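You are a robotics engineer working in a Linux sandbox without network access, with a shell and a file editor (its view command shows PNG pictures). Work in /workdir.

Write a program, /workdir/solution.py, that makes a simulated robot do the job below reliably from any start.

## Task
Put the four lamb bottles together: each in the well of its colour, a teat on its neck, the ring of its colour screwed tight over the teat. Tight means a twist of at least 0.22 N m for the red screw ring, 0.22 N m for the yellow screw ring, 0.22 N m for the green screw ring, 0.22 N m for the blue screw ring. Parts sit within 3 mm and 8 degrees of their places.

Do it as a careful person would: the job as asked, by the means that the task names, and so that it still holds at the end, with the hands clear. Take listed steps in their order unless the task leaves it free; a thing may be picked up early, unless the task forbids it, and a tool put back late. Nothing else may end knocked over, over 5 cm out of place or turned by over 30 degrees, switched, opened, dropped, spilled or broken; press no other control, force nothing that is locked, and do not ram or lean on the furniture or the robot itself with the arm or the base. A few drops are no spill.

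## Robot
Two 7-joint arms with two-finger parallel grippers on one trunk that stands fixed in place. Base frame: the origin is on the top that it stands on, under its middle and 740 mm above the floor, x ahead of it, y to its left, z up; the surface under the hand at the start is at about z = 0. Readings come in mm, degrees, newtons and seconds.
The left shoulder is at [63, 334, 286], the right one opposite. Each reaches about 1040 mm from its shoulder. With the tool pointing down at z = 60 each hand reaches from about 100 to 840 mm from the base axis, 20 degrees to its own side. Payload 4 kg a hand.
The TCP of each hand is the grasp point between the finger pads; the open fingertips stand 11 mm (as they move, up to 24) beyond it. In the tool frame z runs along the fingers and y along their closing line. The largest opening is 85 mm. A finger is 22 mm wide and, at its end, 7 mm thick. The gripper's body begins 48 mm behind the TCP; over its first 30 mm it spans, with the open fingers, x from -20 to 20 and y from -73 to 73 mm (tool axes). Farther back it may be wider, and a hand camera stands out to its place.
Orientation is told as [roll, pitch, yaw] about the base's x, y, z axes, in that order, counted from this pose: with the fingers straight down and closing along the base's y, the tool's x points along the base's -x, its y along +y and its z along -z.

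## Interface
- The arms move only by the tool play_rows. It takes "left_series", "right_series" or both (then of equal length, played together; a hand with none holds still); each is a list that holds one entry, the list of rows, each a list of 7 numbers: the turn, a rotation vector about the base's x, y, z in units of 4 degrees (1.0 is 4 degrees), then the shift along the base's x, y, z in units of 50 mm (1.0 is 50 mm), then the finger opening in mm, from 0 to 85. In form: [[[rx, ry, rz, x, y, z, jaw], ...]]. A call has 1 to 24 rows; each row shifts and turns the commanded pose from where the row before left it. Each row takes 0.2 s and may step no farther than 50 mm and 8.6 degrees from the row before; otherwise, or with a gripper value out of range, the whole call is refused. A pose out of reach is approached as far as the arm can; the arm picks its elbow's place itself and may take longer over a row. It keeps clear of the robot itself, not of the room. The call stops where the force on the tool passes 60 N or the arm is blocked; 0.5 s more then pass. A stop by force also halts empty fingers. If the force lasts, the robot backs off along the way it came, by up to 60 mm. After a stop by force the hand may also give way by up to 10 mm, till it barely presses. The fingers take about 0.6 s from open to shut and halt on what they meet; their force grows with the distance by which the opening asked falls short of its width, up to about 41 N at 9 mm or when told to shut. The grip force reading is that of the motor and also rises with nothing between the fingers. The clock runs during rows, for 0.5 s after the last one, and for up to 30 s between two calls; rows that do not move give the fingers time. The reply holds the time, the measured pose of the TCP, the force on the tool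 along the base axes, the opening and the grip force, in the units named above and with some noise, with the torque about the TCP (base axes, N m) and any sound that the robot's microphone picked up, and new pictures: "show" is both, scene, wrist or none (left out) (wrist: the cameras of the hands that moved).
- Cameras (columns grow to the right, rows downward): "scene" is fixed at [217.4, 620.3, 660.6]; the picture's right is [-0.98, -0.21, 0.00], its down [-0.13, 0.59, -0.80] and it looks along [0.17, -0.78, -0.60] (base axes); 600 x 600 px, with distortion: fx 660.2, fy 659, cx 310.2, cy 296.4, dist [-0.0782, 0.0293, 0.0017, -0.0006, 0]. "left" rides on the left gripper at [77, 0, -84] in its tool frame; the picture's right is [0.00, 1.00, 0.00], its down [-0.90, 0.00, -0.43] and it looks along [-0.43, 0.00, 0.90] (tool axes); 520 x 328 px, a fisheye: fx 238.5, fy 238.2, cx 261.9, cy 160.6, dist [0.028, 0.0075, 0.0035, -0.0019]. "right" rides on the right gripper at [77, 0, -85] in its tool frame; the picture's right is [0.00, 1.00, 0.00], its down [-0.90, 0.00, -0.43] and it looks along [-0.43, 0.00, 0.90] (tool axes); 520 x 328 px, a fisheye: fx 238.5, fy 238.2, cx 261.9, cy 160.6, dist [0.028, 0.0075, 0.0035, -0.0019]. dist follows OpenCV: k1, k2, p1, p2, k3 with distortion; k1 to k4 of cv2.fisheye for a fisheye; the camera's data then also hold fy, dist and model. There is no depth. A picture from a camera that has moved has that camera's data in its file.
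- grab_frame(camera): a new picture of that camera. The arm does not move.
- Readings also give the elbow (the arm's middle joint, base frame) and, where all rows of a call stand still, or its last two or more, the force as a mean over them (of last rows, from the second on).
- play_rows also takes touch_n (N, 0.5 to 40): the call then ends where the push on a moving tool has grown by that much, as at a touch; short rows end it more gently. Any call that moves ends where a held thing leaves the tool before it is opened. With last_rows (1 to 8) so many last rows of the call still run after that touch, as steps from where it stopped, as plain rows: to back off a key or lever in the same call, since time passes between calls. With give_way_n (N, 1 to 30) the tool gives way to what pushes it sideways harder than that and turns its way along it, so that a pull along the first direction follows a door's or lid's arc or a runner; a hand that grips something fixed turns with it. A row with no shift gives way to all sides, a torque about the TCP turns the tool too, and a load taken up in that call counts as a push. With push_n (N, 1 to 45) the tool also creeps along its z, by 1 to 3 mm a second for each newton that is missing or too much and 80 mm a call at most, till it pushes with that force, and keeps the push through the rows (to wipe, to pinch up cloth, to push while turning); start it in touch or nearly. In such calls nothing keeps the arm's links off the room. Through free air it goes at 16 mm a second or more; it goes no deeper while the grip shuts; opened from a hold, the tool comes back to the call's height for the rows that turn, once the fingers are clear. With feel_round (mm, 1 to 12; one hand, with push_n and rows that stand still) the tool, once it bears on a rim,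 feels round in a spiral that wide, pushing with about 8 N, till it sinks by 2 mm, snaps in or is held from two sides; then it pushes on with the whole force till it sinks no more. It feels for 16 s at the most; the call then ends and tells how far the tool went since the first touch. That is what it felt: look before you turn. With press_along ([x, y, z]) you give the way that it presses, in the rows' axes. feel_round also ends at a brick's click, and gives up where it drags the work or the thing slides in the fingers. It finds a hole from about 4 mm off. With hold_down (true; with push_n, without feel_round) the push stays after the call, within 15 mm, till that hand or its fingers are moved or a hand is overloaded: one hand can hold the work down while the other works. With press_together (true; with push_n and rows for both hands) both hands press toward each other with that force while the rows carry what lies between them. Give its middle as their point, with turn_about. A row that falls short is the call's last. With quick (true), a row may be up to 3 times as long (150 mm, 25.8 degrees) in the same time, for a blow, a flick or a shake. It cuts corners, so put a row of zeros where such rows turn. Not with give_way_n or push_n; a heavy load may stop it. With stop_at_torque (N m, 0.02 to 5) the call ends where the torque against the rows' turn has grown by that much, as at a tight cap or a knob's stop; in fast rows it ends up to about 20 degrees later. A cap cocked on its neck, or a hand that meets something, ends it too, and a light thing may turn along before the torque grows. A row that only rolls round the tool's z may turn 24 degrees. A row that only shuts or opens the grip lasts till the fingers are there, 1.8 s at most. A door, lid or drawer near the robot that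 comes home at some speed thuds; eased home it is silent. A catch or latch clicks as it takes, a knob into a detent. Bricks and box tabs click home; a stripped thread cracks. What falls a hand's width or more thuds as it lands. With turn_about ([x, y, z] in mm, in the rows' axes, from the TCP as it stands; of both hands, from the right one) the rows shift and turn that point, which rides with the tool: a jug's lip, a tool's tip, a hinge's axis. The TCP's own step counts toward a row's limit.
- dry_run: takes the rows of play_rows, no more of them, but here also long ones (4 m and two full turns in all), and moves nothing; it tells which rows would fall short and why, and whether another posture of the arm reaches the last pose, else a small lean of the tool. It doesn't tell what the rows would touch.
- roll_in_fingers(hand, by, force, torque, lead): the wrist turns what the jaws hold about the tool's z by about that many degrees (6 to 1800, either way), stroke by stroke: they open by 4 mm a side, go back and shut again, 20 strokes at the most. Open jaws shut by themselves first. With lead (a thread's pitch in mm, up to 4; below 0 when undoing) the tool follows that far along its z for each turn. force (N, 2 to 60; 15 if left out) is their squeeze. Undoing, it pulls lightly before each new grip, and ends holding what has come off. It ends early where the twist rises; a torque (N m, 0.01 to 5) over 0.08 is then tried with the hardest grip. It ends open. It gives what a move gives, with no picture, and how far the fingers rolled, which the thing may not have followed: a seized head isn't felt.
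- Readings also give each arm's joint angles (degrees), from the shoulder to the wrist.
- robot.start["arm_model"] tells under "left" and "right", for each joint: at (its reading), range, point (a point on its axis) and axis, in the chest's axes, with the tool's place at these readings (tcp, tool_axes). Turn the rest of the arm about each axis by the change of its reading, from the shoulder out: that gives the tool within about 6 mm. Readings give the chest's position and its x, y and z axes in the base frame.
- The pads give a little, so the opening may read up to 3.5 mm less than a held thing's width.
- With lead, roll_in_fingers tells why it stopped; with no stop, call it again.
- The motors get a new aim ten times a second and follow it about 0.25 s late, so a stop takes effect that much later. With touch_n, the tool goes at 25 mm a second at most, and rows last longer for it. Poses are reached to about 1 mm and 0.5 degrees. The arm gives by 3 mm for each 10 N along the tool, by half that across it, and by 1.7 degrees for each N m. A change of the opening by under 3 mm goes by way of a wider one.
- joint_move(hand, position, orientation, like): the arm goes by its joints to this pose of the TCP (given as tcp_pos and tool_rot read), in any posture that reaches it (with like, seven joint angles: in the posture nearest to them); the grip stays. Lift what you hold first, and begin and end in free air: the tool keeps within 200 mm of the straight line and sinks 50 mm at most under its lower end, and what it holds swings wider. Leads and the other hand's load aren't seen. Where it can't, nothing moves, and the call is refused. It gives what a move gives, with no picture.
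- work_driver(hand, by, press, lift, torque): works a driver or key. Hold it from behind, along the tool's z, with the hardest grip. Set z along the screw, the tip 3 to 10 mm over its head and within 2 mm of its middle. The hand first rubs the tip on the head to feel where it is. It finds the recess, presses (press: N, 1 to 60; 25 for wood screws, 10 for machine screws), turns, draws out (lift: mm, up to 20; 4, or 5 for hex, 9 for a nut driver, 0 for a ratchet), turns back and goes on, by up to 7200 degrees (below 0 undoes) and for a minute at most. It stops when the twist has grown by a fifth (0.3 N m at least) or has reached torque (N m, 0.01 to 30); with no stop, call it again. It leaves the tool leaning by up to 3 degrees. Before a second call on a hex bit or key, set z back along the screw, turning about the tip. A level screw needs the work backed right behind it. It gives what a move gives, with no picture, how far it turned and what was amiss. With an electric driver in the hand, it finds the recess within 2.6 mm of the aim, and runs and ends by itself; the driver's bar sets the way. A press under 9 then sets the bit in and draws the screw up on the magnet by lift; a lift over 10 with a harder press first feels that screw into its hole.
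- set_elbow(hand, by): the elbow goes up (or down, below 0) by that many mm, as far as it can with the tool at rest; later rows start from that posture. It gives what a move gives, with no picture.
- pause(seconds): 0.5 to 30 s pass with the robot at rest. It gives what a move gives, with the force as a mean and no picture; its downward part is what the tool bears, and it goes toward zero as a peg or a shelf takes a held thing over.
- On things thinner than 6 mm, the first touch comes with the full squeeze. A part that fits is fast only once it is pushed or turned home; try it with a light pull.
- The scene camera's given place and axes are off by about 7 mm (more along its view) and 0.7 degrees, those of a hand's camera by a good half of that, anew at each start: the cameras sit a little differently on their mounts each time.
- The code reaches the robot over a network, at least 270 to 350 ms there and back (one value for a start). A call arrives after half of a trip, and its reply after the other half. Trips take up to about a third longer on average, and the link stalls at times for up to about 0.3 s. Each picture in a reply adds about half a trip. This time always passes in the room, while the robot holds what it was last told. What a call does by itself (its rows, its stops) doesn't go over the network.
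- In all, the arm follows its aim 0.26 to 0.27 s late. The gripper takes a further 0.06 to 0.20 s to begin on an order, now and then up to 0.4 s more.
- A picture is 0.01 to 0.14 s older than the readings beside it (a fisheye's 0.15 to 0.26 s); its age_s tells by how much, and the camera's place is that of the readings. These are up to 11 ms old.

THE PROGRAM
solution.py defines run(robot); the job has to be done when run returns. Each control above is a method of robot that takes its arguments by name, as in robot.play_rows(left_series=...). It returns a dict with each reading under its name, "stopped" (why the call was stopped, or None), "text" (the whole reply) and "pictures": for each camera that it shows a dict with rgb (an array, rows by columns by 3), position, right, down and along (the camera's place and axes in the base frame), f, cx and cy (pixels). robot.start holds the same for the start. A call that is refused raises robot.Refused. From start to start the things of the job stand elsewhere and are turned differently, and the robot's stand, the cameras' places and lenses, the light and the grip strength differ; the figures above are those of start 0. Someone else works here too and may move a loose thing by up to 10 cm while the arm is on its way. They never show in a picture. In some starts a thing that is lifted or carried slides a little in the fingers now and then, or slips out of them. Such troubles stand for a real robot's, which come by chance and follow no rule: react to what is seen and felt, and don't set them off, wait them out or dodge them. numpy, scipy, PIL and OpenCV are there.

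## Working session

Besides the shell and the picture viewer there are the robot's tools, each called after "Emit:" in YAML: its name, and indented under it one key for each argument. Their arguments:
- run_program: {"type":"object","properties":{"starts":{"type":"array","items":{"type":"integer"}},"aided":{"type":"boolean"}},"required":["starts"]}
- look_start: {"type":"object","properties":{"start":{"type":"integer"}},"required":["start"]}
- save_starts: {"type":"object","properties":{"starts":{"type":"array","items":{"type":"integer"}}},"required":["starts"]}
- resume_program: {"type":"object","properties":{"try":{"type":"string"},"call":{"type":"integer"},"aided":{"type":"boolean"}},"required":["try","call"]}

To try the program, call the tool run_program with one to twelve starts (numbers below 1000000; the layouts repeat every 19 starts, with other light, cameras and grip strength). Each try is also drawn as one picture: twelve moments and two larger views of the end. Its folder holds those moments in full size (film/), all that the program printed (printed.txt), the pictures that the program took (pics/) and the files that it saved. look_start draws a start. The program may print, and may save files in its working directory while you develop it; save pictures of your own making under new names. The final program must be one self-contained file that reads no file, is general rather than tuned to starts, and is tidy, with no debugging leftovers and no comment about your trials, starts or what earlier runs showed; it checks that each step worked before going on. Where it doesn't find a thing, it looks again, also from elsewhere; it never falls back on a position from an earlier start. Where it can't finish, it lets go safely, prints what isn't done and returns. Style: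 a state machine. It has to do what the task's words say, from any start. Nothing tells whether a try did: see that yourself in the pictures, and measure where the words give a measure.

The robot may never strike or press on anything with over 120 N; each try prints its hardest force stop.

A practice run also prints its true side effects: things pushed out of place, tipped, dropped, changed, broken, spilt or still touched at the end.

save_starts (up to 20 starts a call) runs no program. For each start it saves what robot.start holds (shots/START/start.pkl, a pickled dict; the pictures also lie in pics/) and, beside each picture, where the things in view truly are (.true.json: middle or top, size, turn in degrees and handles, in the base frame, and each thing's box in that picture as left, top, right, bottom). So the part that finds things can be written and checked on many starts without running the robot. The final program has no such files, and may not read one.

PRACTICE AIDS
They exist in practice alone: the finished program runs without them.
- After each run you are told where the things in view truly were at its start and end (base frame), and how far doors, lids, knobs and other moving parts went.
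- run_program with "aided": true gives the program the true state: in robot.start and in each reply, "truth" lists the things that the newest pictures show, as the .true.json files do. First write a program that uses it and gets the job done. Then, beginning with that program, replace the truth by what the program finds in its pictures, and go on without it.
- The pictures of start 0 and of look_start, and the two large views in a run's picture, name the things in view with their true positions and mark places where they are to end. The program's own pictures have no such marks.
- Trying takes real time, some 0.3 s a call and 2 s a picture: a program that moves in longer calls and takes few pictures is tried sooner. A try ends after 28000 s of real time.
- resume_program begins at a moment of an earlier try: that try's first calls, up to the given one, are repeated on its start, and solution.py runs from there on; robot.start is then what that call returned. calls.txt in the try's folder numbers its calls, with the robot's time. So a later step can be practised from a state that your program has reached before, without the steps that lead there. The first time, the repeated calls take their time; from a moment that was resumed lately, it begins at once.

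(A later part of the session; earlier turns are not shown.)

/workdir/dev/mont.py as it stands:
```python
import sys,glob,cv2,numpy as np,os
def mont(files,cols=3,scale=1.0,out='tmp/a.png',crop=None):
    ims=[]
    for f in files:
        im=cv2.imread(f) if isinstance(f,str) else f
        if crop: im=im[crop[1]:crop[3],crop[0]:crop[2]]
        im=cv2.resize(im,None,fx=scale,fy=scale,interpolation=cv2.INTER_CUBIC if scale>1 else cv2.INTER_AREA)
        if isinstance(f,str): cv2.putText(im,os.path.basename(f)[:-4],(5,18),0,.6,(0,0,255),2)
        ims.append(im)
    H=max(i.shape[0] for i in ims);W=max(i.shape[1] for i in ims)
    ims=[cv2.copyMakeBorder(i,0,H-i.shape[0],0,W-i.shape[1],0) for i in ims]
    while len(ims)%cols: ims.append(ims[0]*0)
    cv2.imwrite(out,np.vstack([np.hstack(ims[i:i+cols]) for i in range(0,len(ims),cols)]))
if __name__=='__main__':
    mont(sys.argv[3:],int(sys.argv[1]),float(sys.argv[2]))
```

```bash
cd /workdir; cat src/60_plan.py
```

```text
# ---------------------------------------------------------------------------------------------
# Planning: which hand, in which pose, by which way
# ---------------------------------------------------------------------------------------------

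YAWS = np.arange(0.0, 360.0, 15.0)
LEANS = (0.0, 12.0, -12.0, 22.0, -22.0, 30.0, -30.0, 38.0, -38.0, 46.0, -46.0)
JOINT_SPEED, STOP_TIME = 20.0, 1.5
ROBOT_MARGIN = 12.0
HOVER_GAP = 14.0
SCREW_GRIP_HEIGHT = 129.0       # of the fingertips
LONGEST_STROKE = 240.0

CAMERA_POLE = [Solid(shift(z=22), (50, 50, 22), 50, 5.0), Solid(shift(z=66), (32, 32, 22), 32, 5.0),
               Solid(shift(-17, 0, 96), (88, 26, 10), 0, 8.0), rod((5, 0, 100), (-165, 0, 900), 24, ROBOT_MARGIN)]


@dataclass
class Option:
    """A pose for a hand to work in, the one above it from which it gets there, and a cost in seconds."""
    arm: Arm
    pose: np.ndarray
    hover: np.ndarray
    joints: np.ndarray
    cost: float


def cheapest(options):
    return min(options, key=lambda option: option.cost, default=None)


def travel_time(first_joints, second_joints):
    return abs(first_joints - second_joints).max(axis=-1) / JOINT_SPEED


def quickest_way(postures, room_between, least_room):
    """The postures that lead from the first one to the second, each leg with enough room; or None."""
    queue, reached = [(0.0, 0.0, (0,))], set()
    while queue:
        _, time, way = heapq.heappop(queue)
        if way[-1] in reached or len(way) > 1 and room_between(*postures[list(way[-2:])]) < least_room:
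            continue
        if way[-1] == 1:
            return postures[list(way[1:])]
        reached.add(way[-1])
        for index, posture in enumerate(postures):
            then = time + STOP_TIME + travel_time(postures[way[-1]], posture)
            heapq.heappush(queue, (then + travel_time(posture, postures[1]), then, (*way, index)))
    return None


def gripping_pose(part, yaw, lean):
    """The tool's pose for gripping a part, with the fingertips above the bench and the part's wide foot."""
    hold = part.hold
    reach = fingertip_reach(hold.width)
    tips = [(x, 0, reach) for x in (-PAD_HALF_WIDTH, PAD_HALF_WIDTH)]
    pose = shift(*moved(part.pose, [0, 0, hold.height])) @ tool_pose(yaw, lean) @ shift(z=hold.inset - reach)
    lowest = moved(inverse(part.pose) @ pose, tips)[:, 2].min()
    pose = shift(*max(hold.lowest - lowest, 0) * part.pose[:3, 2]) @ pose
    return raised(pose, max(part.heights[0] + 2.0 - moved(pose, tips)[:, 2].min(), 0))


def gripping_yaws(part):
    """The yaws in which the fingers close across a part's axis, and on a bottle's flat sides."""
    if 20 < tilt_of(part.pose) < 160:
        return heading(part.pose[:, 2]) + np.array([0.0, 180.0])
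    return heading(part.pose[:, 0]) + np.arange(0.0, 360.0, 90.0) if part.kind is BOTTLE else YAWS


def in_hand(part, pose):
    """The part in the frame of the tool that has gripped it; the pads centre it and set it square."""
    local = inverse(pose) @ part.pose
    slant = heading([local[2, 2], local[0, 2]])
    return Part(part.kind, part.colour, shift(local[0, 3], 0, local[2, 3]) @ turn(y=slant))


def load_in_view(load, tool, view):
    """The load as the hand's camera shows it; a change too small to be sure of counts as none."""
    expected = tool @ load.pose
    fitted = fit_pose([view], load.kind, load.colour, expected, [2, 0.5, 5, 0, 6, 0], tool @ shift(z=12),
                      (14.0, 9.0, 6.0, 4.0, 2.5, 2.0))
    before, after = (Drawing(view, load.kind, load.colour, pose) for pose in (expected, fitted))
    slid = abs(after.pixels - before.pixels)[:, 1].max() > 1.5 and after.quality() > before.quality() + 0.03
    return in_hand(Part(load.kind, load.colour, fitted), tool) if slid else load


def placing_pose(load, point, yaw, tilt=0.0):
    """The tool's pose that puts the foot of its load on a point, with the load's axis at a tilt."""
    pose = shift(*point) @ turn(z=yaw) @ turn(y=tilt)
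    return pose @ inverse(load.pose)


def load_spheres(load):
    spheres = []
    for half, corner, low, high in load.kind.blocks:
        radius = min(half, (high - low) / 2, 13.0)
        across = (half - radius) * (1.0 if corner < half else 0.71)
        heights = np.linspace(low + radius, high - radius, int((high - low) / radius / 1.5) + 1)
        middles = np.unique(grid((-across, across), (-across, across), heights), axis=0)
        spheres += [(*middle, radius + 2.0) for middle in moved(load.pose, middles)]
    return np.array(spheres)


def tool_spheres(opening, load=None):
    return hand_spheres(opening) if load is None else np.r_[hand_spheres(opening), load_spheres(load)]


def undersides(poses, spheres):
    return (moved(poses, spheres[:, :3])[..., 2] - spheres[:, 3]).min(axis=-1)


class Planner:
    def __init__(self, workplace, arms):
        self.workplace, self.arms = workplace, arms
        self.rest_postures = {arm: arm.joints for arm in arms}
        self.failures = []      # options that led to a setback

    def other(self, arm):
        return self.arms[1 - self.arms.index(arm)]

    @staticmethod
    def links(arm, joints):
        elbow, wrist, pose = (values[0] for values in arm.forward(joints))
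        solids = [Solid(pose @ shift(30, 0, -85), (85, 75, 110), 40, ROBOT_MARGIN)]
        for start, end in ((arm.shoulder, elbow), (elbow, wrist), (wrist, moved(pose, [0, 0, -150]))):
            overhang = unit(end - start) * LINK_RADIUS
            solids.append(rod(start - overhang, end + overhang, LINK_RADIUS + 8, ROBOT_MARGIN))
        return solids

    def stand_solids(self):
        return CAMERA_POLE + [rod(arm.shoulder * [1, 1, 0], arm.shoulder + [0, 0, 45], LINK_RADIUS, ROBOT_MARGIN)
                              for arm in self.arms]

    def robot_solids(self, arm):
        """The robot as one arm meets it, with the other arm at rest."""
        return self.stand_solids() + self.links(self.other(arm), self.rest_postures[self.other(arm)])

    def clearances(self, arm, joints, spheres, ignored=()):
        """For each posture, the least room between the arm and the things round it."""
        elbows, wrists, poses = arm.forward(joints)
        links = np.concatenate([np.linspace(elbows, wrists, 6, axis=1),
                                np.linspace(elbows, arm.shoulder, 7, axis=1)[:, 1:4]], axis=1)
        middles = np.concatenate([moved(poses, spheres[:, :3]), links], axis=1)
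        radii = np.r_[spheres[:, 3], np.full(links.shape[1], LINK_RADIUS + 8)]
        solids = self.robot_solids(arm) + self.workplace.fixtures() + self.workplace.part_solids(ignored)
        room = [(solid.distance(middles) - radii).min(axis=1) - solid.margin for solid in solids]
        bulky = radii > 10
        return np.min(room + [(middles[:, bulky, 2] - radii[bulky]).min(axis=1)], axis=0)

    def options(self, arm, poses, opening, hover_level, ignored=(), load=None):
        """Those of the poses that the arm can come down to from a level, each with its cost."""
        poses, carried = np.array(poses), tool_spheres(opening, load)
        rise = np.maximum(hover_level - undersides(poses, carried), 0.0)
        (low, low_fits), (half, half_fits), (high, high_fits) = (arm.postures(raised(poses, share * rise))
                                                                 for share in (0.0, 0.5, 1.0))
        chosen = np.flatnonzero(low_fits & half_fits & high_fits & (abs(high - low).max(axis=1) < 50))
        if not len(chosen):
            return []
        poses, rise, low, half, high = (values[chosen] for values in (poses, rise, low, half, high))
        room = self.clearances(arm, high, carried, ignored)
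        if rise.any():
            room = np.min([room] + [self.clearances(arm, joints, hand_spheres(opening), ignored)
                                    for joints in (low, half)], axis=0)
        spare = np.min([low - JOINT_LOW, JOINT_HIGH - low, high - JOINT_LOW, JOINT_HIGH - high], axis=(0, 2))
        lean = np.degrees(np.arccos(np.clip(-poses[:, 2, 2], -1, 1)))
        costs = 0.4 * lean + 30 * (1 - room.clip(max=20) / 20) ** 2 + 8 * (1 - spare.clip(max=12) / 12) ** 2
        for failure in self.failures:
            if failure.arm is arm:
                alike = np.einsum("nij,ij->n", poses[:, :3, :3], failure.pose[:3, :3]) > 2.8
                costs += 40 * (alike & (length(poses[:, :3, 3] - failure.pose[:3, 3]) < 40))
        return [Option(arm, pose, raised(pose, by), joints, cost)
                for pose, by, joints, cost, free in zip(poses, rise, high, costs, room > 0) if free]

    def from_here(self, options):
        """The options, with the time that it takes to get to them added to their costs."""
        postures = {arm: arm.joints for arm in self.arms}
        for option in options:
            other = self.other(option.arm)
            option.cost += (travel_time(postures[option.arm], option.joints)
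                            + travel_time(postures[other], self.rest_postures[other]))
        return options

    def picks(self, arm, part, lean, ignored=()):
        poses = [gripping_pose(part, yaw, lean) for yaw in gripping_yaws(part)]
        level = max(self.workplace.loose_top(), part.heights[1]) + HOVER_GAP
        return self.from_here(self.options(arm, poses, part.hold.opening, level, [part, *ignored]))

    def seatings(self, arm, load, well):
        seat = self.workplace.seat(load.kind, well)
        yaws = gripping_yaws(Part(load.kind, load.colour, seat))
        poses = [placing_pose(load, seat[:3, 3], yaw) for yaw in yaws]
        tallest = BOTTLE if load.kind is BOTTLE else TEAT
        return self.options(arm, poses, load.kind.upright_hold.opening, tallest.seat_height + tallest.height + HOVER_GAP,
                            self.workplace.stack(well), load)

    def free_spots(self, part):
        """A few open spots of the bench near a part, from which it could be taken to its place."""
        spots = self.workplace.bench_spots(50.0, 90.0)
        solids = self.workplace.fixtures() + self.workplace.part_solids([part]) + self.stand_solids()
        room = np.min([solid.distance(spots) for solid in solids], axis=0)
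        spots = spots[room > 65][np.argsort((length(spots - part.middle) - 2 * room.clip(max=130))[room > 65])]
        chosen = []
        for spot in spots * [1, 1, 0]:
            if len(chosen) < 5 and all(length(spot - other) > 140 for other in chosen):
                if self.transfers(Part(part.kind, part.colour, shift(*spot)), [part]):
                    chosen.append(spot)
        return chosen

    def settings_down(self, arm, load, spots, ignored=()):
        """The poses that stand the load on one of the spots; a ring that is upside down first goes on its edge."""
        lean = lean_of(placing_pose(load, np.zeros(3), 0.0))
        tilt = -90.0 * np.sign(lean) if load.kind is RING and abs(lean) > 110 else 0.0
        if abs(lean + tilt) > 70 or not spots:
            return []
        height = -Part(load.kind, load.colour, turn(y=tilt)).heights[0]
        poses = [placing_pose(load, spot + [0, 0, height], yaw, tilt) for spot in spots for yaw in YAWS]
        return self.options(arm, poses, load.kind.fallen_hold.opening, self.workplace.loose_top() + HOVER_GAP,
                            ignored, load)

    def transfers(self, part, ignored=()):
        """The picks after which the same hand can put the part in its place."""
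        def seatings(arm, load):
            return [seating for well in self.workplace.wells_for(part) for seating in self.seatings(arm, load, well)]

        return self._picks_for(part, seatings, ignored) if part.upright else []

    def relays(self, part):
        """The picks after which the part can be stood somewhere better."""
        spots = self.free_spots(part)
        return self._picks_for(part, lambda arm, load: self.settings_down(arm, load, spots, [part]))

    def _picks_for(self, part, placings, ignored=()):
        """The picks that have one of the placings to follow them, each at the cost of both."""
        options = []
        for lean, arm in itertools.product(LEANS, self.arms):
            if options and part.upright and 0.8 * abs(lean) > cheapest(options).cost:
                break
            following = None
            for pick in self.picks(arm, part, lean, ignored):
                if following is None or not part.upright:
                    following = placings(arm, in_hand(part, pick.pose))
                if following:
                    pick.cost += min(placing.cost + travel_time(pick.joints, placing.joints) for placing in following)
                    options.append(pick)
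        return options

    def stroke(self, ring, well):
        """The middle of the longest stroke by which a hand can turn a seated ring, and that stroke's angle."""
        step, strokes = YAWS[1], []
        grip = Part(RING, ring.colour, shift(*ring.pose[:2, 3], SCREW_GRIP_HEIGHT - RING.upright_hold.lowest))
        for arm, lean in itertools.product(self.arms, LEANS[:5]):
            options = self.from_here(self.options(
                arm, [gripping_pose(grip, yaw, lean) for yaw in YAWS], grip.hold.opening,
                STACK_TOP + HOVER_GAP, self.workplace.stack(well)))
            options.sort(key=lambda option: option.joints[6])
            linked = [length(turn_between(first.pose, second.pose)) < 1.5 * step
                      and abs(first.joints - second.joints).max() < 3 * step
                      for first, second in zip(options, options[1:])]
            for middle, half in itertools.product(range(len(options)), range(2, int(LONGEST_STROKE / step / 2) + 1)):
                if half <= middle < len(options) - half and all(linked[middle - half:middle + half]):
                    angle = 2 * half * step
                    cost = max(option.cost for option in options[middle - half:middle + half + 1]) + 4000 / angle
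                    strokes.append((cost, options[middle], angle))
        return min(strokes, key=lambda stroke: stroke[0], default=(0, None, 0))[1:]

    def viewpoints(self, arm, point, ranges, floor):
        """Poses above a floor from which the arm's camera has a clear view of a point."""
        ahead = unit(np.array([-0.2, 0.0, 1.0]))
        poses = np.array([shift(*point) @ tool_pose(yaw, lean) @ shift(*-(CAMERA_IN_TOOL + distance * ahead))
                          for yaw, lean, distance in grid(YAWS, (0, 15, -15, 30, -30, 45, -45), ranges)])
        poses = poses[undersides(poses, hand_spheres(WIDE_OPEN)) > floor]
        blinds = self.robot_solids(arm) + self.workplace.fixtures()
        poses = poses[in_sight(moved(poses, [CAMERA_IN_TOOL])[:, 0], np.asarray(point, float), blinds)]
        return self.from_here(self.options(arm, poses, WIDE_OPEN, 0.0)) if len(poses) else []

    def choose_rest_postures(self):
        """Each idle arm waits folded up, high above the bench and turned away from the other one."""
        for arm in self.arms:
            poses = [shift(*arm.shoulder[:2]) @ turn(z=arm.side * swing) @ shift(260, 0, CLUTTER_TOP + 70)
                     @ tool_pose(180 + roll, 0) for swing in range(-30, 76, 15) for roll in (0, 90, -90)]
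            options = self.options(arm, poses, WIDE_OPEN, 0.0)
            for option in options:
                option.cost += abs(option.joints[6]) / 100 - arm.side * option.pose[1, 3] / 30
            if options:
                self.rest_postures[arm] = cheapest(options).joints

    def headroom(self, arm, level):
        """How far the hand can go straight up on its way to clear a level."""
        spheres = tool_spheres(arm.opening, arm.load)
        rises = np.linspace(0, max(level - undersides(arm.pose, spheres), 0), 9)
        joints, fit = arm.postures(np.array([raised(arm.pose, rise) for rise in rises]))
        room = self.clearances(arm, joints, hand_spheres(arm.opening))
        return float(rises[fit & (room >= min(room[0], 0))].max(initial=0.0))

    def route(self, arm, goal, floor):
        """The postures by which the arm gets to a goal, clear of everything and above a floor."""
        spheres, ends = tool_spheres(arm.opening, arm.load), np.array([arm.joints, goal])
        end_poses = arm.forward(ends)[2]
        floor = min(floor, undersides(end_poses, spheres).min() - 3.0)

        def room_between(first, second):
            joints = np.linspace(first, second, int(abs(first - second).max() / 4) + 12)
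            poses = arm.forward(joints)[2]
            path = poses[:, :3, 3]
            plain = (length(path - np.linspace(path[0], path[-1], len(path))).max() < 160
                     and path[:, 2].min() > path[[0, -1], 2].min() - 35 and undersides(poses, spheres).min() > floor)
            return self.clearances(arm, joints, spheres).min() if plain else -np.inf

        direct = np.linspace(*ends, 5)
        lifted = [np.minimum(direct - [0, by, 0, 0, 0, -by, 0], JOINT_HIGH) for by in (7, 16, 28)]
        folded = direct * [1, 0, 0, 0, 0, 0, 1] + [0, 0, 0, 100, 0, 80, 0]
        room_at_ends = self.clearances(arm, ends, spheres).min() - 1.0
        for room, aside in ((12.0, [0]), (0.0, [0, -70, 70])):
            nearby, fit = arm.postures(np.array([shift(*by) @ pose for pose in end_poses
                                                 for by in grid(aside, aside, (15, 45, 90, 150, 230))]))
            way = quickest_way(np.concatenate([ends, nearby[fit], *lifted, folded]), room_between,
                               min(room, room_at_ends))
            if way is not None:
                return way
        raise Setback(f"there is no free way for the {arm.hand} arm")
```

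```bash
cd /workdir; cat src/70_job.py
```

```text
# ---------------------------------------------------------------------------------------------
# The job
# ---------------------------------------------------------------------------------------------

SNUG_TWIST = 0.1
TIGHT_TWIST = 0.3               # leaves a reserve over the 0.22 that the task asks for
MOST_TURNS = 7
MOST_SETBACKS = 30
SEATING_TRIALS = ((0, 0), (0, 0), (2, 0), (-2, 0), (0, 1.5), (0, -1.5), (4, 0), (-4, 0))


class Job:
    """A state machine: each state is a method that does one step, checks it and returns the next state.

    A state that meets trouble raises a Setback, which leads to the state recover.
    """

    def __init__(self, robot):
        self.link = Link(robot)
        self.arms = [Arm(self.link, hand) for hand in HANDS]
        self.scene_camera = Camera("scene")
        self.workplace = Workplace()
        self.planner = Planner(self.workplace, self.arms)
        self.first_views = []
        self.setbacks = 0
        self.fallback = self.locate_rack    # the state to go on from after a setback
        self.arm = self.arms[0]     # the arm at work,
        self.option = None          # the pose that it is working in,
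        self.part = None            # the part that it is after,
        self.well = None            # and the well that this goes to
        self.trials = iter(())
        self.stroke = 0.0

    def run(self):
        state = self.raise_hands
        while state is not None:
            try:
                state = state()
            except Setback as setback:
                print(f"{state.__name__}: {setback}")
                self.setbacks += 1
                state = self.recover if self.setbacks <= MOST_SETBACKS else self.give_up

    # States: getting to know the workplace

    def raise_hands(self):
        for arm in self.arms:
            missing = CLUTTER_TOP + 10 - undersides(arm.pose, hand_spheres(arm.opening))
            if missing > 0:
                arm.move_straight(raised(arm.pose, missing))
            self.planner.rest_postures[arm] = arm.joints
        return self.locate_rack

    def locate_rack(self):
        """Looks from above where the cameras hint that the rack is, and else all round."""
        views = [self.link.view(camera) for camera in (self.scene_camera, *(arm.camera for arm in self.arms))]
        self.first_views = views[1:]
        hints = [rack for rack, seen in sorted(map(find_rack, views), key=lambda found: -found[1]) if seen > 0.2]
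        if hints:
            self.workplace.rack = hints[0]
            self.planner.choose_rest_postures()
        for point in [*(rack[:3, 3] for rack in hints), *grid((300, 550, 100), (0, -300, 300, -550, 550), [0])]:
            option = cheapest(option for arm in self.arms for option in
                              self.planner.viewpoints(arm, point + [0, 0, RACK_TOP + 5], (380, 440), CLUTTER_TOP))
            if option is not None:
                self.travel(option, CLUTTER_TOP, WIDE_OPEN)
                self.first_views.append(self.link.view(self.arm.camera))
                rack, seen = find_rack(self.first_views[-1])
                if seen > 0.55:
                    self.workplace.rack = rack
                    self.workplace.leaflets = find_leaflets(self.first_views, rack)
                    self.planner.choose_rest_postures()
                    return self.calibrate
        self.workplace.rack = None
        raise Setback("the rack is not to be seen")

    def calibrate(self):
        """Learns how a hand's camera sits on its mount, by looking at the rack in several turns of the wrist."""
        self.fallback = self.calibrate
        workplace, other = self.workplace, self.planner.other(self.arm)
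        arm, other = (other, self.arm) if self.arm.camera.calibrated else (self.arm, other)
        views = [view for view in self.first_views[-1:] if view.camera is arm.camera]
        while len(views) < 3:
            options = [option for along in (0, -100, 100) for option in self.planner.viewpoints(
                arm, moved(workplace.rack, [along, 0, RACK_TOP + 5]), (220, 280, 380), BOTTLE.height + 30)]
            for option in options:
                turns = [abs(wrapped(heading(option.pose[:, 1]) - heading(view.pose[:, 0]))) for view in views]
                wanted_height = 330.0 if not views else 180.0
                option.cost += (abs(option.pose[2, 3] - wanted_height) / 10 - min([*turns, 100.0]) / 3
                                + length(moved(option.pose, CAMERA_IN_TOOL) - workplace.rack[:3, 3]) / 40)
            if not options:
                raise Setback(f"the {arm.hand} hand cannot look at the rack")
            self.travel(cheapest(options), BOTTLE.height + 25, WIDE_OPEN)
            views.append(self.link.view(arm.camera))
            self.first_views.append(views[-1])
        rack_freedom = [0.2, 0.2, 0, 0, 0, 0.1] if other.camera.calibrated else [8, 8, 0, 0, 0, 2]
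        rack = fit_marks(views, workplace.rack, rack_freedom, [5, 5, 5, 0.5, 0.5, 0.5], (14, 10, 7, 5, 3, 2, 2))
        if sorted(marks_seen(view, rack) for view in views)[1] < 0.3:
            arm.camera.error = np.zeros(6)
            raise Setback(f"the {arm.hand} camera's views of the rack do not agree")
        arm.camera.calibrated = True
        if other.camera.calibrated:
            return self.survey
        workplace.rack = rack
        return self.calibrate

    def survey(self):
        self.fallback = self.choose
        self.workplace.leaflets = find_leaflets(self.first_views, self.workplace.rack)
        self.workplace.start_search(self.workplace.rack[:3, 3])
        for view in reversed(self.first_views):
            self.workplace.take_in(view, self.planner.stand_solids())
        return self.choose

    def choose(self):
        """Settles on the next step: first the bottles, then the teats, then the rings."""
        workplace = self.workplace
        for self.well in COLOURS:
            if (RING, self.well) in workplace.seated and self.well not in workplace.tight:
                return self.reach_for_ring
        for kind in KINDS:
            if workplace.lacks(kind) and len(workplace.unsearched):
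                return self.search
            parts = [part for part in workplace.loose if part.kind is kind and workplace.wells_for(part)]
            for plan in (self.planner.transfers, self.planner.relays):
                picks = [(pick, part) for part in parts for pick in plan(part)]
                if picks:
                    self.option, self.part = min(picks, key=lambda pick: pick[0].cost)
                    return self.approach
        return self.inspect

    def search(self):
        """Looks at the next patch of the bench that no view has covered."""
        workplace = self.workplace
        spot, workplace.unsearched = workplace.unsearched[0], workplace.unsearched[1:]
        floor = workplace.loose_top() + 60
        option = cheapest(option for arm in self.arms for option in self.planner.viewpoints(arm, spot, (380, 460), floor))
        if option is not None:
            self.travel(option, floor, WIDE_OPEN)
            self.look()
        return self.choose

    # States: moving a part

    def approach(self):
        """Goes over the part and looks again, for it may have been moved meanwhile."""
        workplace, expected = self.workplace, self.part
        self.travel(self.option, workplace.loose_top() + 10, expected.hold.opening)
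        view = self.look()
        workplace.loose = [part for part in workplace.loose if part is not expected]
        for self.part in workplace.loose:
            if (self.part.view is view and self.part.name == expected.name
                    and length(self.part.middle - expected.middle) < 20):
                picks = self.planner.picks(self.arm, self.part, lean_of(self.option.pose))
                self.option = min(picks, key=lambda pick: travel_time(pick.joints, self.arm.joints), default=None)
                as_planned = (picks and length(turn_between(self.arm.pose, self.option.pose)) < 12
                              and abs(tilt_of(self.part.pose) - tilt_of(expected.pose)) < 10)
                return self.grip if as_planned else self.choose
        workplace.start_search(expected.middle)
        self.option = None
        raise Setback(f"the {expected.name} is not where it was seen")

    def grip(self):
        arm, part = self.arm, self.part
        if arm.lower_to(self.option.pose, force=6.0, stride=5.0):
            raise Setback(f"the fingers met something on their way to the {part.name}")
        arm.set_jaw(0.0)
        if abs(arm.opening - part.hold.width) > 4.5:
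            raise Setback(f"the fingers closed to {arm.opening:.0f} mm on the {part.name}")
        gripped = best_fit([part.refitted(self.link.view(arm.camera))], POSSIBLE)
        arm.load = in_hand(gripped or part, arm.pose)
        self.lift(self.workplace.loose_top() + HOVER_GAP)
        return self.carry if part.upright else self.set_down

    def carry(self):
        arm = self.arm
        self.check_load()
        seatings = [(seating, well) for well in self.workplace.wells_for(arm.load)
                    for seating in self.planner.from_here(self.planner.seatings(arm, arm.load, well))]
        if not seatings:
            return self.set_down
        option, self.well = min(seatings, key=lambda seating: seating[0].cost)
        self.travel(option, self.workplace.loose_top() + 10)
        self.trials = iter(SEATING_TRIALS)
        return self.seat

    def seat(self):
        """Lines the part up with its place by sight, and lowers it in by feel."""
        arm, kind = self.arm, self.arm.load.kind
        trial = next(self.trials, None)
        if trial is None:
            self.setbacks += 1
            return self.set_down
        view = self.look_at_load()
        seat = self.workplace.seat_in_view(kind, self.well, view)
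        yaw = yaw_of(self.option.pose)
        if kind is BOTTLE:
            yaw += (heading(seat[:, 0]) - yaw + 45) % 90 - 45
        pose = placing_pose(arm.load, seat[:3, 3] + moved(turn(z=yaw), [*trial, 0]), yaw)
        if not arm.lower_to(raised(pose, kind.entry_height - kind.seat_height), force=4.0, stride=5.0):
            arm.lower_to(raised(pose, -3.0), force=kind.seating_force, stride=kind.seating_stride)
        self.check_load()
        if arm.pose[2, 3] - pose[2, 3] < kind.seat_slack:
            return self.release
        arm.move_straight(raised(pose, self.option.hover[2, 3] - self.option.pose[2, 3]))
        return self.seat

    def release(self):
        part = self.let_go()
        seated = self.workplace.seated_in_view(part.kind, self.well, self.link.view(self.arm.camera))
        if seated is None:
            self.workplace.start_search(part.middle)
            raise Setback(f"the {part.name} did not stay in its place")
        self.workplace.note_seated(seated, self.well)
        return self.choose

    def set_down(self):
        """Stands the part on a free spot of the bench, to be gripped afresh."""
        arm = self.arm
        self.look_at_load()
        spots = self.planner.free_spots(arm.carried)
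        option = cheapest(self.planner.from_here(self.planner.settings_down(arm, arm.load, spots)))
        if option is None:
            self.put_back()
            raise Setback("there is no spot to stand the part on")
        planned = option.pose @ arm.load.pose
        self.travel(option, self.workplace.loose_top() + 10)
        self.look_at_load()
        pose = planned @ inverse(arm.load.pose)
        if not arm.lower_to(raised(pose, 8.0), force=4.0, stride=5.0):
            arm.lower_to(raised(pose, -5.0), force=2.5, stride=1.2)
        self.workplace.start_search(self.let_go().middle)
        self.look()
        return self.choose

    # States: screwing a ring down

    def reach_for_ring(self):
        self.part = self.workplace.seated[RING, self.well]
        option, self.stroke = self.planner.stroke(self.part, self.well)
        if option is None:
            raise Setback(f"no hand can turn the {self.part.name}")
        self.travel(option, self.workplace.loose_top() + 10, self.part.hold.opening)
        if self.arm.lower_to(option.pose, force=6.0, stride=5.0):
            raise Setback(f"the fingers met something on their way to the {self.part.name}")
        self.wind_back()
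        return self.run_ring_down

    def run_ring_down(self):
        """Turns the ring with a light grip, stroke by stroke, till it gets snug."""
        for _ in range(int(MOST_TURNS * 360 / self.stroke)):
            steps = screwing_steps(self.stroke_start, self.part.middle, self.stroke, self.turning_stride)
            snug = self.arm.play([STILL, *steps], jaw=self.part.hold.width - 5.5, stop_at_torque=SNUG_TWIST)
            self.wind_back()
            if snug:
                return self.tighten
        raise Setback(f"the {self.part.name} turns without getting snug")

    def tighten(self):
        """Turns the ring slowly, with the hardest grip, till the wrist feels the twist that is wanted."""
        arm = self.arm
        unloaded = arm.twist
        arm.set_jaw(0.0)
        steps = screwing_steps(self.stroke_start, self.part.middle, min(self.stroke, 130.0), 1.4)
        for first in range(0, len(steps), ROWS_A_CALL):
            missing = max(TIGHT_TWIST - (arm.twist - unloaded), 0.05)
            if arm.play(steps[first:first + ROWS_A_CALL], stop_at_torque=missing):
                return self.check_ring
        self.setbacks += 1
        self.wind_back()
        return self.run_ring_down

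    def check_ring(self):
        self.arm.set_jaw(self.part.hold.opening)
        self.lift(STACK_TOP + HOVER_GAP)
        self.workplace.tight.add(self.well)
        ring = self.workplace.seated_in_view(RING, self.well, self.link.view(self.arm.camera))
        if ring is None:
            self.workplace.tight.discard(self.well)
            raise Setback(f"the {self.part.name} resists but is not down")
        self.workplace.note_seated(ring, self.well)
        return self.choose

    # States: trouble, and the end

    def recover(self):
        """Gets the hand clear of the work, and goes on from what it then holds."""
        arm = self.arm
        if arm.load is not None and not arm.holds_load:
            self.workplace.start_search(arm.carried.middle * [1, 1, 0])
            arm.load = None
        elif self.option is not None:
            self.planner.failures.append(self.option)
        self.option = None
        if arm.load is None and arm.jaw < arm.opening + 1 and self.part is not None:
            arm.set_jaw(max(self.part.hold.opening, arm.jaw))
        self.lift(STACK_TOP + HOVER_GAP)
        return self.fallback if arm.load is None else self.carry

    def inspect(self):
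        return self.finish

    def give_up(self):
        with contextlib.suppress(Setback):
            if self.arm.load is not None:
                self.put_back()
            self.arm.set_jaw(max(self.arm.jaw, RING.upright_hold.opening))
            self.lift(STACK_TOP + HOVER_GAP)
        return self.finish

    def finish(self):
        for arm in self.arms:
            with contextlib.suppress(Setback):
                self.rest(arm)
        for well, name in COLOUR_NAMES.items():
            missing = [f"its {kind.name} is not in place" for kind in KINDS if (kind, well) not in self.workplace.seated]
            if missing or well not in self.workplace.tight:
                print(f"Not done at the {name} well: {', '.join(missing) or 'its ring is not tight'}.")
        if len(self.workplace.tight) == len(COLOURS):
            print("All four bottles are put together.")

    # Moves and looks that the states share

    def travel(self, option, floor, opening=None):
        """Brings a hand to hover over its pose, once the other arm is out of the way."""
        self.arm, self.option = option.arm, option
        self.rest(self.planner.other(option.arm))
        if opening is not None and opening != option.arm.jaw:
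            option.arm.set_jaw(opening)
        for joints in self.planner.route(option.arm, option.joints, floor):
            option.arm.move_joints(joints)

    def rest(self, arm):
        if travel_time(arm.joints, self.planner.rest_postures[arm]) > 0.4:
            for joints in self.planner.route(arm, self.planner.rest_postures[arm], CLUTTER_TOP):
                arm.move_joints(joints)

    def lift(self, level):
        """Raises the hand and its load straight up above a level, or as far toward it as there is room."""
        rise = self.planner.headroom(self.arm, level)
        if rise > 0:
            self.arm.move_straight(raised(self.arm.pose, rise))

    def look(self):
        view = self.link.view(self.arm.camera)
        self.workplace.take_in(view, self.planner.robot_solids(self.arm))
        return view

    def check_load(self):
        if not self.arm.holds_load:
            raise Setback(f"the {self.arm.load.name} has slipped out of the fingers")

    def look_at_load(self):
        """Sees whether the part has slid in the fingers, and if so where to."""
        self.check_load()
        view = self.link.view(self.arm.camera)
        self.arm.load = load_in_view(self.arm.load, self.arm.pose, view)
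        return view

    def let_go(self):
        """Opens the fingers and draws them clear; returns the part as it was left."""
        part = self.arm.carried
        self.arm.set_jaw(min(self.arm.opening + 22, WIDE_OPEN))
        self.arm.load = None
        self.lift(max(part.heights[1], self.workplace.top_near(part.middle)) + HOVER_GAP)
        return part

    def put_back(self):
        """Lowers the part straight down onto whatever is under it."""
        self.arm.lower_to(raised(self.arm.pose, -self.arm.carried.heights[0] - 3), force=4.0, stride=4.0)
        self.workplace.start_search(self.let_go().middle)

    @property
    def stroke_start(self):
        return shift(*self.part.middle) @ turn(z=self.stroke / 2) @ shift(*-self.part.middle) @ self.option.pose

    @property
    def turning_stride(self):
        """A tool that only rolls about its own axis may turn faster than one that leans."""
        return 22.0 if abs(lean_of(self.option.pose)) < 1 else 8.0

    def wind_back(self):
        """Lets go of the ring and goes back to where a stroke begins."""
        turned = (yaw_of(self.stroke_start) - yaw_of(self.arm.pose) + 30) % 360 - 30
        steps = [-step for step in screwing_steps(self.stroke_start, self.part.middle, turned, self.turning_stride)]
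        arrival = shift(*np.sum(steps, axis=0)[:3] + self.arm.pose[:3, 3]) @ turn(z=turned)
        arrival[:3, :3] = arrival[:3, :3] @ self.arm.pose[:3, :3]
        self.arm.play([STILL, *steps[::-1], *straight_steps(arrival, self.stroke_start, 5.0)],
                      jaw=self.part.hold.width + 10)


def run(robot):
    Job(robot).run()
```

```bash
cd /workdir; cat dev/trace.py dev/util.py dev/ed.py dev/tr.sh; ls runs/008_start4 runs/008_start4/pics | head -80
```

```text
# ---- development tracing (not part of the final program) ----
import pickle as _pickle, time as _time, traceback as _tb
np.set_printoptions(precision=1,suppress=True,linewidth=250)
class _Logged:
    def __init__(s,robot):
        s._r=robot; s.Refused=robot.Refused; s.start=robot.start; s.log=[('start',{},s._pack(robot.start))]; s.lines=[]; s.t0=_time.time(); s.clock=0
    def _pack(s,r):
        r=dict(r); r['pictures']={c:{**p,'rgb':cv2.imencode('.png',np.asarray(p['rgb']))[1].tobytes()} for c,p in r.get('pictures',{}).items()}; return r
    def note(s,*a): s.lines.append(' '.join(map(str,a)))
    def __getattr__(s,name):
        def f(**k):
            t=_time.time()
            try: r=getattr(s._r,name)(**k)
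            except s.Refused as e:
                s.log.append((name,k,str(e))); s.note('   REFUSED',name,e,k.get('position'),k.get('orientation')); raise
            s.log.append((name,k,s._pack(r))); s.clock=r.get('clock',s.clock)
            h=k.get('hand') or ('left' if 'left_series' in k else 'right' if 'right_series' in k else None)
            ex={a:b for a,b in r.items() if not a.startswith(('left_','right_','chest','clock','pictures','left joints allow','right joints allow','text','truth')) and b}
            if h: s.note('   %d'%(len(s.log)-1),name[:5],h[0],{a:round(b,2) for a,b in k.items() if isinstance(b,float)} or '','t',r['clock'],'rt %.1f'%(_time.time()-t),*[np.array(r[h+'_'+a]) for a in('tcp_pos','tool_rot','force')],'Mz',r[h+'_moment'][2],'o',r[h+'_opening'],r[h+'_gripper_force'],'q',np.round(r[h+'_joint angles']).astype(int),ex or '')
            else: s.note('   %d'%(len(s.log)-1),name,*k.values(),'rt %.1f'%(_time.time()-t),ex or '')
            return r
        return f
def _pp(p): return 'None' if p is None else '%s %s tilt %d q %.2f'%(p.name,p.pose[:3,3],tilt_of(p.pose),p.quality)
def _instrument(job,note):
    def wrap(name):
        f=getattr(job,name)
        def g():
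            note('STATE',name,_pp(job.part) if name in('approach','grip') else '')
            try: r=f()
            except Setback as e: note('  SETBACK',e); raise
            if name=='survey':
                note('  rack',job.workplace.rack[:2,3],heading(job.workplace.rack[:,0]),[a.camera.error.round(2).tolist() for a in job.arms],[np.r_[l[:2,3],heading(l[:,0])] for l in job.workplace.leaflets])
            if name in('survey','search','set_down'): note('  loose','; '.join(map(_pp,job.workplace.loose)),len(job.workplace.unsearched))
            if name in('grip','seat') and job.arm.load is not None: note('  load',job.arm.load.pose[:3,3],'slant %.1f'%lean_of(inverse(job.arm.load.pose)),'foot',job.arm.carried.pose[:3,3])
            if name in('release','check_ring'):
                p=job.workplace.stack(job.well)[-1]; note('  seated',_pp(p),'off',p.pose[:3,3]-job.workplace.seat(p.kind,job.well)[:3,3],'share %.2f'%p.drawn(p.view).share())
            return r
        g.__name__=name; setattr(job,name,g)
    names=list(Job.__dict__); 
    for n in names[names.index('run')+1:names.index('travel')]: wrap(n)
def run(robot):
    r=_Logged(robot); job=Job(r); _instrument(job,r.note)
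    try: job.run()
    except Exception: print(_tb.format_exc()[-1500:])
    finally:
        print('sim %d s, real %d s, calls %d, setbacks %d'%(r.clock,_time.time()-r.t0,len(r.log),job.setbacks))
        open('trace.txt','w').write('\n'.join(r.lines)+'\n'); _pickle.dump(r.log,open('log.pkl','wb'))
import sys,pickle,json,glob,time; sys.path.insert(0,'/workdir/dev')
from sol import *
from scipy.optimize import least_squares
from mont import mont
np.set_printoptions(precision=2,suppress=True,linewidth=200)
PAL=np.array([[90,60,90],[0,0,255],[0,255,255],[0,200,0],[255,60,0],[0,128,255],[70,100,120],[230,230,230],[0,0,0]],np.uint8)
def bgr(v): return np.ascontiguousarray(v.rgb.clip(0,255).astype(np.uint8)[...,::-1])
def loadpics(run):
    log=pickle.load(open(f'runs/{run}/log.pkl','rb')); out=[]; last=None
    for n,k,r in log:
        if 'left_tcp_pos' in r: last=r
        for c,p in r['pictures'].items():
            p=dict(p); p['cam']=c; p['read']=last; p['truth']=r.get('truth'); out.append(p)
    return out
def shot(s):
    d=pickle.load(open(f'shots/{s}/start.pkl','rb')); th={}
    for c in ['scene','left','right']:
        for t in json.load(open(f'shots/{s}/pics/000_{c}.true.json'))['things']: th[(t['name'],tuple(t['centre']))]=t
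    return d,list(th.values())
def overlay(v,kind,colour,pose,size=300,text=''):
    d=Drawing(v,kind,colour,pose); pts,found,e,n,off=d.matched_outline(2.5); px=e-off[:,None]*n
    c=(d.pixels.min(0)+d.pixels.max(0))/2; w=np.ptp(d.pixels,axis=0).max()/2+10; s=size/(2*w)
    M=np.array([[s,0,-s*(c[0]-w)],[0,s,-s*(c[1]-w)]]); im=cv2.warpAffine(bgr(v),M,(size,size),flags=cv2.INTER_CUBIC)
    im=((im/255.)**.75*255).astype(np.uint8)
    for a,b,f in zip(px,e,found):
        A=tuple(np.rint((a-c+w)*s).astype(int).tolist());B=tuple(np.rint((b-c+w)*s).astype(int).tolist())
        if f: cv2.line(im,A,B,(255,0,255),1)
        cv2.circle(im,A,1,(255,255,0) if f else (0,0,0),-1)
    cv2.putText(im,text,(2,12),0,.42,(255,255,255),1)
    return im
def rundir(n): return glob.glob('/workdir/runs/%03d_*'%int(n))[0]
def loadlog(n):
    log=pickle.load(open(rundir(n)+'/log.pkl','rb'))
    for _,_,r in log:
        if isinstance(r,dict):
            for p in r['pictures'].values():
                if isinstance(p['rgb'],bytes): p['rgb']=cv2.imdecode(np.frombuffer(p['rgb'],np.uint8),1)
    return log
class End(Exception): pass
class Replay:
    class Refused(Exception): pass
    def __init__(s,n,upto=None): s.log=loadlog(n); s.start=s.log[0][2]; s.i=0; s.upto=upto or len(s.log)-1
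    def __getattr__(s,name):
        def f(**k):
            if s.i>=s.upto or s.log[s.i+1][0]!=name: raise End((s.i,name))
            s.i+=1; r=s.log[s.i][2]
            if isinstance(r,str): raise s.Refused(r)
            return r
        return f
def replay(n,upto=None):
    j=Job(Replay(n,upto))
    try: j.run()
    except End as e: print('replay ended',e)
    return j
S='/workdir/src/'
import glob
def path(p): return glob.glob(S+p+'*')[0] if not p.startswith('/') else p
def sub(p,a,b):
    p=path(p); t=open(p).read(); assert t.count(a)==1,(p,a,t.count(a)); open(p,'w').write(t.replace(a,b))
def between(p,a,b,new):
    p=path(p); t=open(p).read(); i=t.index(a); j=t.index(b,i+1) if b else len(t); open(p,'w').write(t[:i]+new+t[j:])
# usage: tr.sh RUN from to [width]
f=$(ls -d /workdir/runs/$(printf %03d $1)_*)/trace.txt
awk -v a=$2 -v b=$3 '/^   [0-9]+ /{n=$1} (n+0>=a && n+0<=b){print}' $f | grep -v "^   [0-9]* grab" | sed -E 's/ q \[[^]]*\]//; s/ +/ /g; s/\[ /[/g; s/ \]/]/g; s/play_ //; s/STATE //' | cut -c1-${4:-260}
runs/008_start4:
calls.txt
film
film.png
log.pkl
pics
printed.txt
solution.py
trace.txt

runs/008_start4/pics:
000_left.json
000_left.png
000_right.json
000_right.png
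000_scene.json
000_scene.png
002_scene.json
002_scene.png
003_left.json
003_left.png
004_right.json
004_right.png
009_left.json
009_left.png
012_left.json
012_left.png
015_left.json
015_left.png
021_right.json
021_right.png
024_right.json
024_right.png
027_right.json
027_right.png
031_right.json
031_right.png
035_right.json
035_right.png
039_right.json
039_right.png
046_right.json
046_right.png
050_right.json
050_right.png
054_right.json
054_right.png
058_right.json
058_right.png
064_right.json
064_right.png
068_right.json
068_right.png
071_right.json
071_right.png
075_right.json
075_right.png
081_right.json
081_right.png
088_left.json
088_left.png
092_left.json
092_left.png
095_left.json
095_left.png
101_left.json
101_left.png
106_left.json
106_left.png
109_left.json
109_left.png
113_left.json
113_left.png
118_left.json
118_left.png
123_left.json
123_left.png
129_left.json
129_left.png
133_left.json
```

View /workdir/start0/pics/000_scene.png

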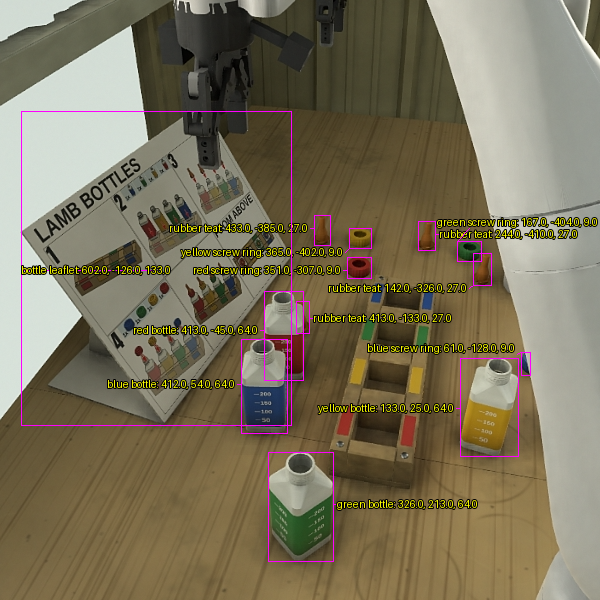

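```bash
cd /workdir; cat runs/008_start4/printed.txt; sh dev/tr.sh 8 80 141 230
```

```text
approach: the rubber teat is not where it was seen
approach: the rubber teat is not where it was seen
approach: the rubber teat is not where it was seen
release: the rubber teat did not stay in its place
Not done at the red well: its teat is not in place, its ring is not in place.
Not done at the yellow well: its teat is not in place, its ring is not in place.
Not done at the green well: its ring is not in place.
Not done at the blue well: its ring is not in place.
sim 305 s, real 364 s, calls 142, setbacks 4
 80 joint l t 197.8 rt 2.0 [363.9 -130. 179.4] [0.2 -0.1 101.4] [0.5 -0.2 -0.2] Mz 0.03 o 38.3 0.0 
 81 joint l t 199.2 rt 1.5 [411.1 -140.3 91.3] [0.3 0.1 104.9] [-1. 1.1 1.4] Mz -0.02 o 38.3 0.1 
grip rubber teat [409.3 -140.9 -0.] tilt 0 q 0.79
 83 l {'touch_n': 6.0} t 202.3 rt 2.1 [409.4 -140.7 56.2] [-0.2 -0.2 104.9] [-0.1 0.1 0.3] Mz 0.0 o 38.3 0.1 
 84 l t 204.1 rt 2.0 [409.3 -140.6 56.2] [-0.2 -0.2 104.9] [-0.8 0.9 -0.8] Mz 0.03 o 12.2 21.5 
 86 l t 206.2 rt 2.5 [408.5 -140.8 127.4] [-0.2 -0.2 104.9] [0.2 0.1 -0.4] Mz 0.02 o 12.2 21.5 
 load [0.3 0. 56.2] slant -0.2 foot [408.7 -140.9 71.2]
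carry 
 87 joint l t 208.0 rt 3.2 [265.3 -148.3 258.4] [-0.2 -0.2 104.8] [0.3 0.4 -0.1] Mz 0.01 o 12.2 21.8 
seat 
 89 l {'touch_n': 4.0} t 211.9 rt 4.6 [265.4 -148. 199.5] [0.2 0.1 105.4] [0. 0.5 -0.4] Mz 0.02 o 12.2 22.4 
 90 l {'touch_n': 4.0} t 214.9 rt 3.5 [266. -149.3 187.9] [0.2 -0.5 104.8] [-0.1 1.1 3.8] Mz -0.02 o 12.2 21.7 
 load [0.3 0. 56.2] slant -0.2 foot [265.8 -149.2 131.7]
release 
 91 l t 216.7 rt 1.7 [266. -149.2 186.] [0.2 -0.5 104.8] [0.4 0.2 0.4] Mz 0.02 o 34.2 0.0 
 92 l t 217.9 rt 1.0 [265.5 -148.4 223.3] [0.2 -0.4 104.8] [-0.1 0.1 0.2] Mz -0.02 o 34.2 0.1 
 seated rubber teat [265.8 -147.8 132.] tilt 0 q 0.76 off [0. 0.5 0.] share 0.86
choose 
approach rubber teat [409.3 -140.9 -0.] tilt 0 q 0.79
 94 l t 220.7 rt 2.2 [265.6 -148.5 223.6] [0.2 -0.5 104.8] [0.4 -0.5 0.1] Mz -0.01 o 38.4 0.0 
 95 joint l t 222.1 rt 1.3 [326. -129.8 226.4] [0.2 -0.4 112.3] [0.3 0.5 -0.4] Mz -0.01 o 38.4 0.1 
 96 joint l t 223.7 rt 1.6 [409.4 -140.7 91.] [0. -0.3 120.] [0.3 -0.9 0.4] Mz 0.01 o 38.4 0.1 
 SETBACK the rubber teat is not where it was seen
recover 
 98 l t 226.0 rt 1.2 [409.1 -140.8 91.5] [-0.1 -0.2 119.9] [0.4 0.1 -0.4] Mz 0.0 o 58.3 0.0 
 99 l t 228.0 rt 1.4 [410.1 -140.2 219.3] [-0.1 -0.1 119.9] [-0.5 0.3 -0.4] Mz 0.0 o 58.3 0.0 
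choose 
approach rubber teat [294.3 -330.6 -0.] tilt 0 q 0.44
 100 l t 230.3 rt 1.7 [409.9 -140.4 219.5] [-0.1 -0.2 119.9] [0.8 -1. 0.2] Mz -0.02 o 38.1 0.0 
 101 joint l t 232.8 rt 2.5 [294.7 -330.4 91.] [0.2 0. 75.1] [-0.1 -0.1 -0.5] Mz -0.02 o 38.1 0.0 
 SETBACK the rubber teat is not where it was seen
recover 
 103 l t 235.0 rt 1.2 [294.8 -330.4 91.4] [0.2 0. 75.1] [0.1 -0.4 -0.4] Mz 0.0 o 38.1 0.0 
 104 l t 236.6 rt 1.6 [294.1 -330. 173.2] [0.2 0. 75.1] [-0.3 0.4 -0.6] Mz 0.05 o 38.1 0.1 
choose 
approach rubber teat [245.3 -381.9 -0.] tilt 0 q 0.87
 105 joint l t 239.6 rt 2.7 [246.4 -379.5 92.4] [0.3 12. 60.2] [0.3 0.4 0.2] Mz -0.01 o 38.1 0.1 
grip rubber teat [244.9 -381.4 -0.] tilt 0 q 0.75
 107 l {'touch_n': 6.0} t 242.6 rt 3.2 [246.3 -378.6 57.1] [-0.2 12. 59.7] [-0.1 -0.5 0.9] Mz 0.02 o 38.1 0.0 
 108 l t 244.4 rt 2.1 [246.2 -378.8 57.6] [-0.2 12. 59.7] [-0.9 -0.1 0.2] Mz -0.03 o 11.8 21.6 
 110 l t 246.5 rt 2.1 [246.5 -378.8 128.5] [-0.3 12. 59.7] [0.4 -0.1 -0.5] Mz 0.01 o 11.8 21.8 
 load [-8.5 0. 57.1] slant 12.0 foot [245. -382. 70.9]
carry 
 111 joint l t 248.7 rt 3.1 [268.9 -233.8 259.8] [0.2 12.2 45.] [-1. 0.2 0.2] Mz -0.03 o 11.8 21.8 
seat 
 113 l {'touch_n': 4.0} t 252.6 rt 4.2 [268.2 -232.4 199.3] [0. 13.2 45.] [-0.2 0.5 -0.2] Mz 0.03 o 11.8 21.8 
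 114 l {'touch_n': 4.0} t 255.4 rt 3.3 [268.4 -233.1 189.8] [0. 13.2 45.] [-0.6 0.4 0.2] Mz 0.01 o 11.8 22.2 {'stopped': "stopped in row 10 (left hand): the force on the tool changed by as much as was asked; the commanded pose now
 load [-9.5 0. 56.2] slant 13.4 foot [265.9 -235.6 132.9]
release 
 115 l t 257.2 rt 1.6 [268.4 -233.1 189.8] [0. 13.2 45.] [-0.7 -0.2 0.] Mz 0.01 o 34.1 0.0 
 116 l t 258.4 rt 0.9 [267.9 -233.1 225.3] [-0.2 13.3 45.] [0.2 -0.5 0.9] Mz 0.02 o 34.1 0.0 
 seated rubber teat [265.4 -235.3 132.] tilt 0 q 0.60 off [-0.8 1. 0.] share 0.80
choose 
approach rubber teat [244.9 -381.4 -0.] tilt 0 q 0.75
 118 l t 261.1 rt 1.6 [268.2 -233. 225.3] [-0.2 13.3 45.] [0.2 -0.7 -0.3] Mz -0.01 o 38.1 0.0 
 119 joint l t 262.5 rt 2.4 [255.1 -246.1 269.3] [-0.3 12.8 47.3] [0. 0.7 0.2] Mz 0.0 o 38.1 0.0 
 120 joint l t 264.8 rt 3.1 [246.4 -378.7 91.7] [0.1 11.8 59.9] [-0.2 0.5 0.3] Mz 0.01 o 38.1 0.1 
 SETBACK the rubber teat is not where it was seen
recover 
 122 l t 267.2 rt 1.4 [246.6 -378.6 92.3] [0. 11.9 59.9] [0. -0.1 0.3] Mz 0.01 o 58.2 0.0 
 123 l t 269.2 rt 1.4 [245.8 -378.3 220.3] [0. 11.8 59.9] [-0.2 0.1 -0.1] Mz 0.0 o 58.2 0.1 
choose 
approach rubber teat [108.3 -37.5 -0.] tilt 0 q 0.93
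 124 l t 271.3 rt 1.9 [245.8 -378.4 220.5] [0.1 11.9 59.9] [0.3 0.5 0.5] Mz 0.02 o 37.7 0.1 
 125 joint l t 275.4 rt 3.0 [138.6 -144.7 179.5] [6.6 -7.2 115.2] [-0.1 0.1 -0.4] Mz 0.09 o 37.7 0.1 
 126 joint l t 277.5 rt 2.2 [110.1 -38.8 92.1] [-0.1 -11.9 135.1] [-0.8 0.6 -0.6] Mz 0.01 o 37.7 0.1 
grip rubber teat [107.7 -37.6 -0.] tilt 0 q 0.94
 128 l {'touch_n': 6.0} t 280.4 rt 2.0 [109.3 -40.5 58.7] [-0.2 -12. 135.1] [-0.4 -0.4 -0.2] Mz 0.02 o 37.7 0.0 
 129 l t 282.2 rt 2.9 [109.4 -40.6 58.7] [-0.2 -11.9 135.1] [-0.6 0.2 -0.5] Mz 0.01 o 12.2 21.7 
 131 l t 284.3 rt 2.2 [109.5 -40.4 129.3] [0. -12.2 135.1] [-0.4 0.2 0.1] Mz 0.0 o 12.2 21.9 
 load [8.1 0. 58.3] slant -11.9 foot [106.4 -37.3 70.6]
carry 
 132 joint l t 286.5 rt 2.5 [268.8 25.1 262.1] [0.1 -11.8 135.1] [0.4 0.7 0.9] Mz -0.02 o 12.2 21.6 
seat 
 134 l {'touch_n': 4.0} t 290.4 rt 5.0 [264.3 27.3 205.2] [-0.1 -4.3 134.9] [0.7 0.4 0.4] Mz 0.0 o 12.2 21.9 
 135 l {'touch_n': 4.0} t 293.3 rt 3.7 [265.7 27.4 196.4] [-0.1 -4.2 134.9] [0.6 -1.4 0.4] Mz 0.04 o 12.2 21.9 {'stopped': "stopped in row 9 (left hand): the force on the tool changed by as much as was asked; the commanded pose no
 load [3.1 0. 64.3] slant -4.1 foot [264.6 28.6 132.1]
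release 
 136 l t 294.9 rt 1.7 [265.7 27.4 196.3] [-0.1 -4.3 134.9] [-0.1 1.1 -0.3] Mz -0.02 o 33.9 0.1 {'heard': 'thud'}
 137 l t 296.1 rt 0.9 [265.3 27.9 223.6] [-0.1 -4.2 134.9] [0.5 -1. -0.2] Mz 0.01 o 33.9 0.1 
 SETBACK the rubber teat did not stay in its place
give_up 
 139 l t 298.2 rt 1.6 [265.3 27.9 223.6] [-0.1 -4.3 134.9] [-0.2 0.4 0.2] Mz 0.02 o 58.2 0.0 
finish 
 140 joint l t 300.7 rt 2.3 [342.7 210.2 304.3] [-0.1 -3.3 165.] [0.9 0.7 -0.3] Mz 0.0 o 58.2 0.1 
 141 joint l t 305.9 rt 5.8 [126.6 581.1 359.6] [0.1 -0.1 -104.8] [0.7 0.4 0.4] Mz 0.01 o 58.2 0.1 
```

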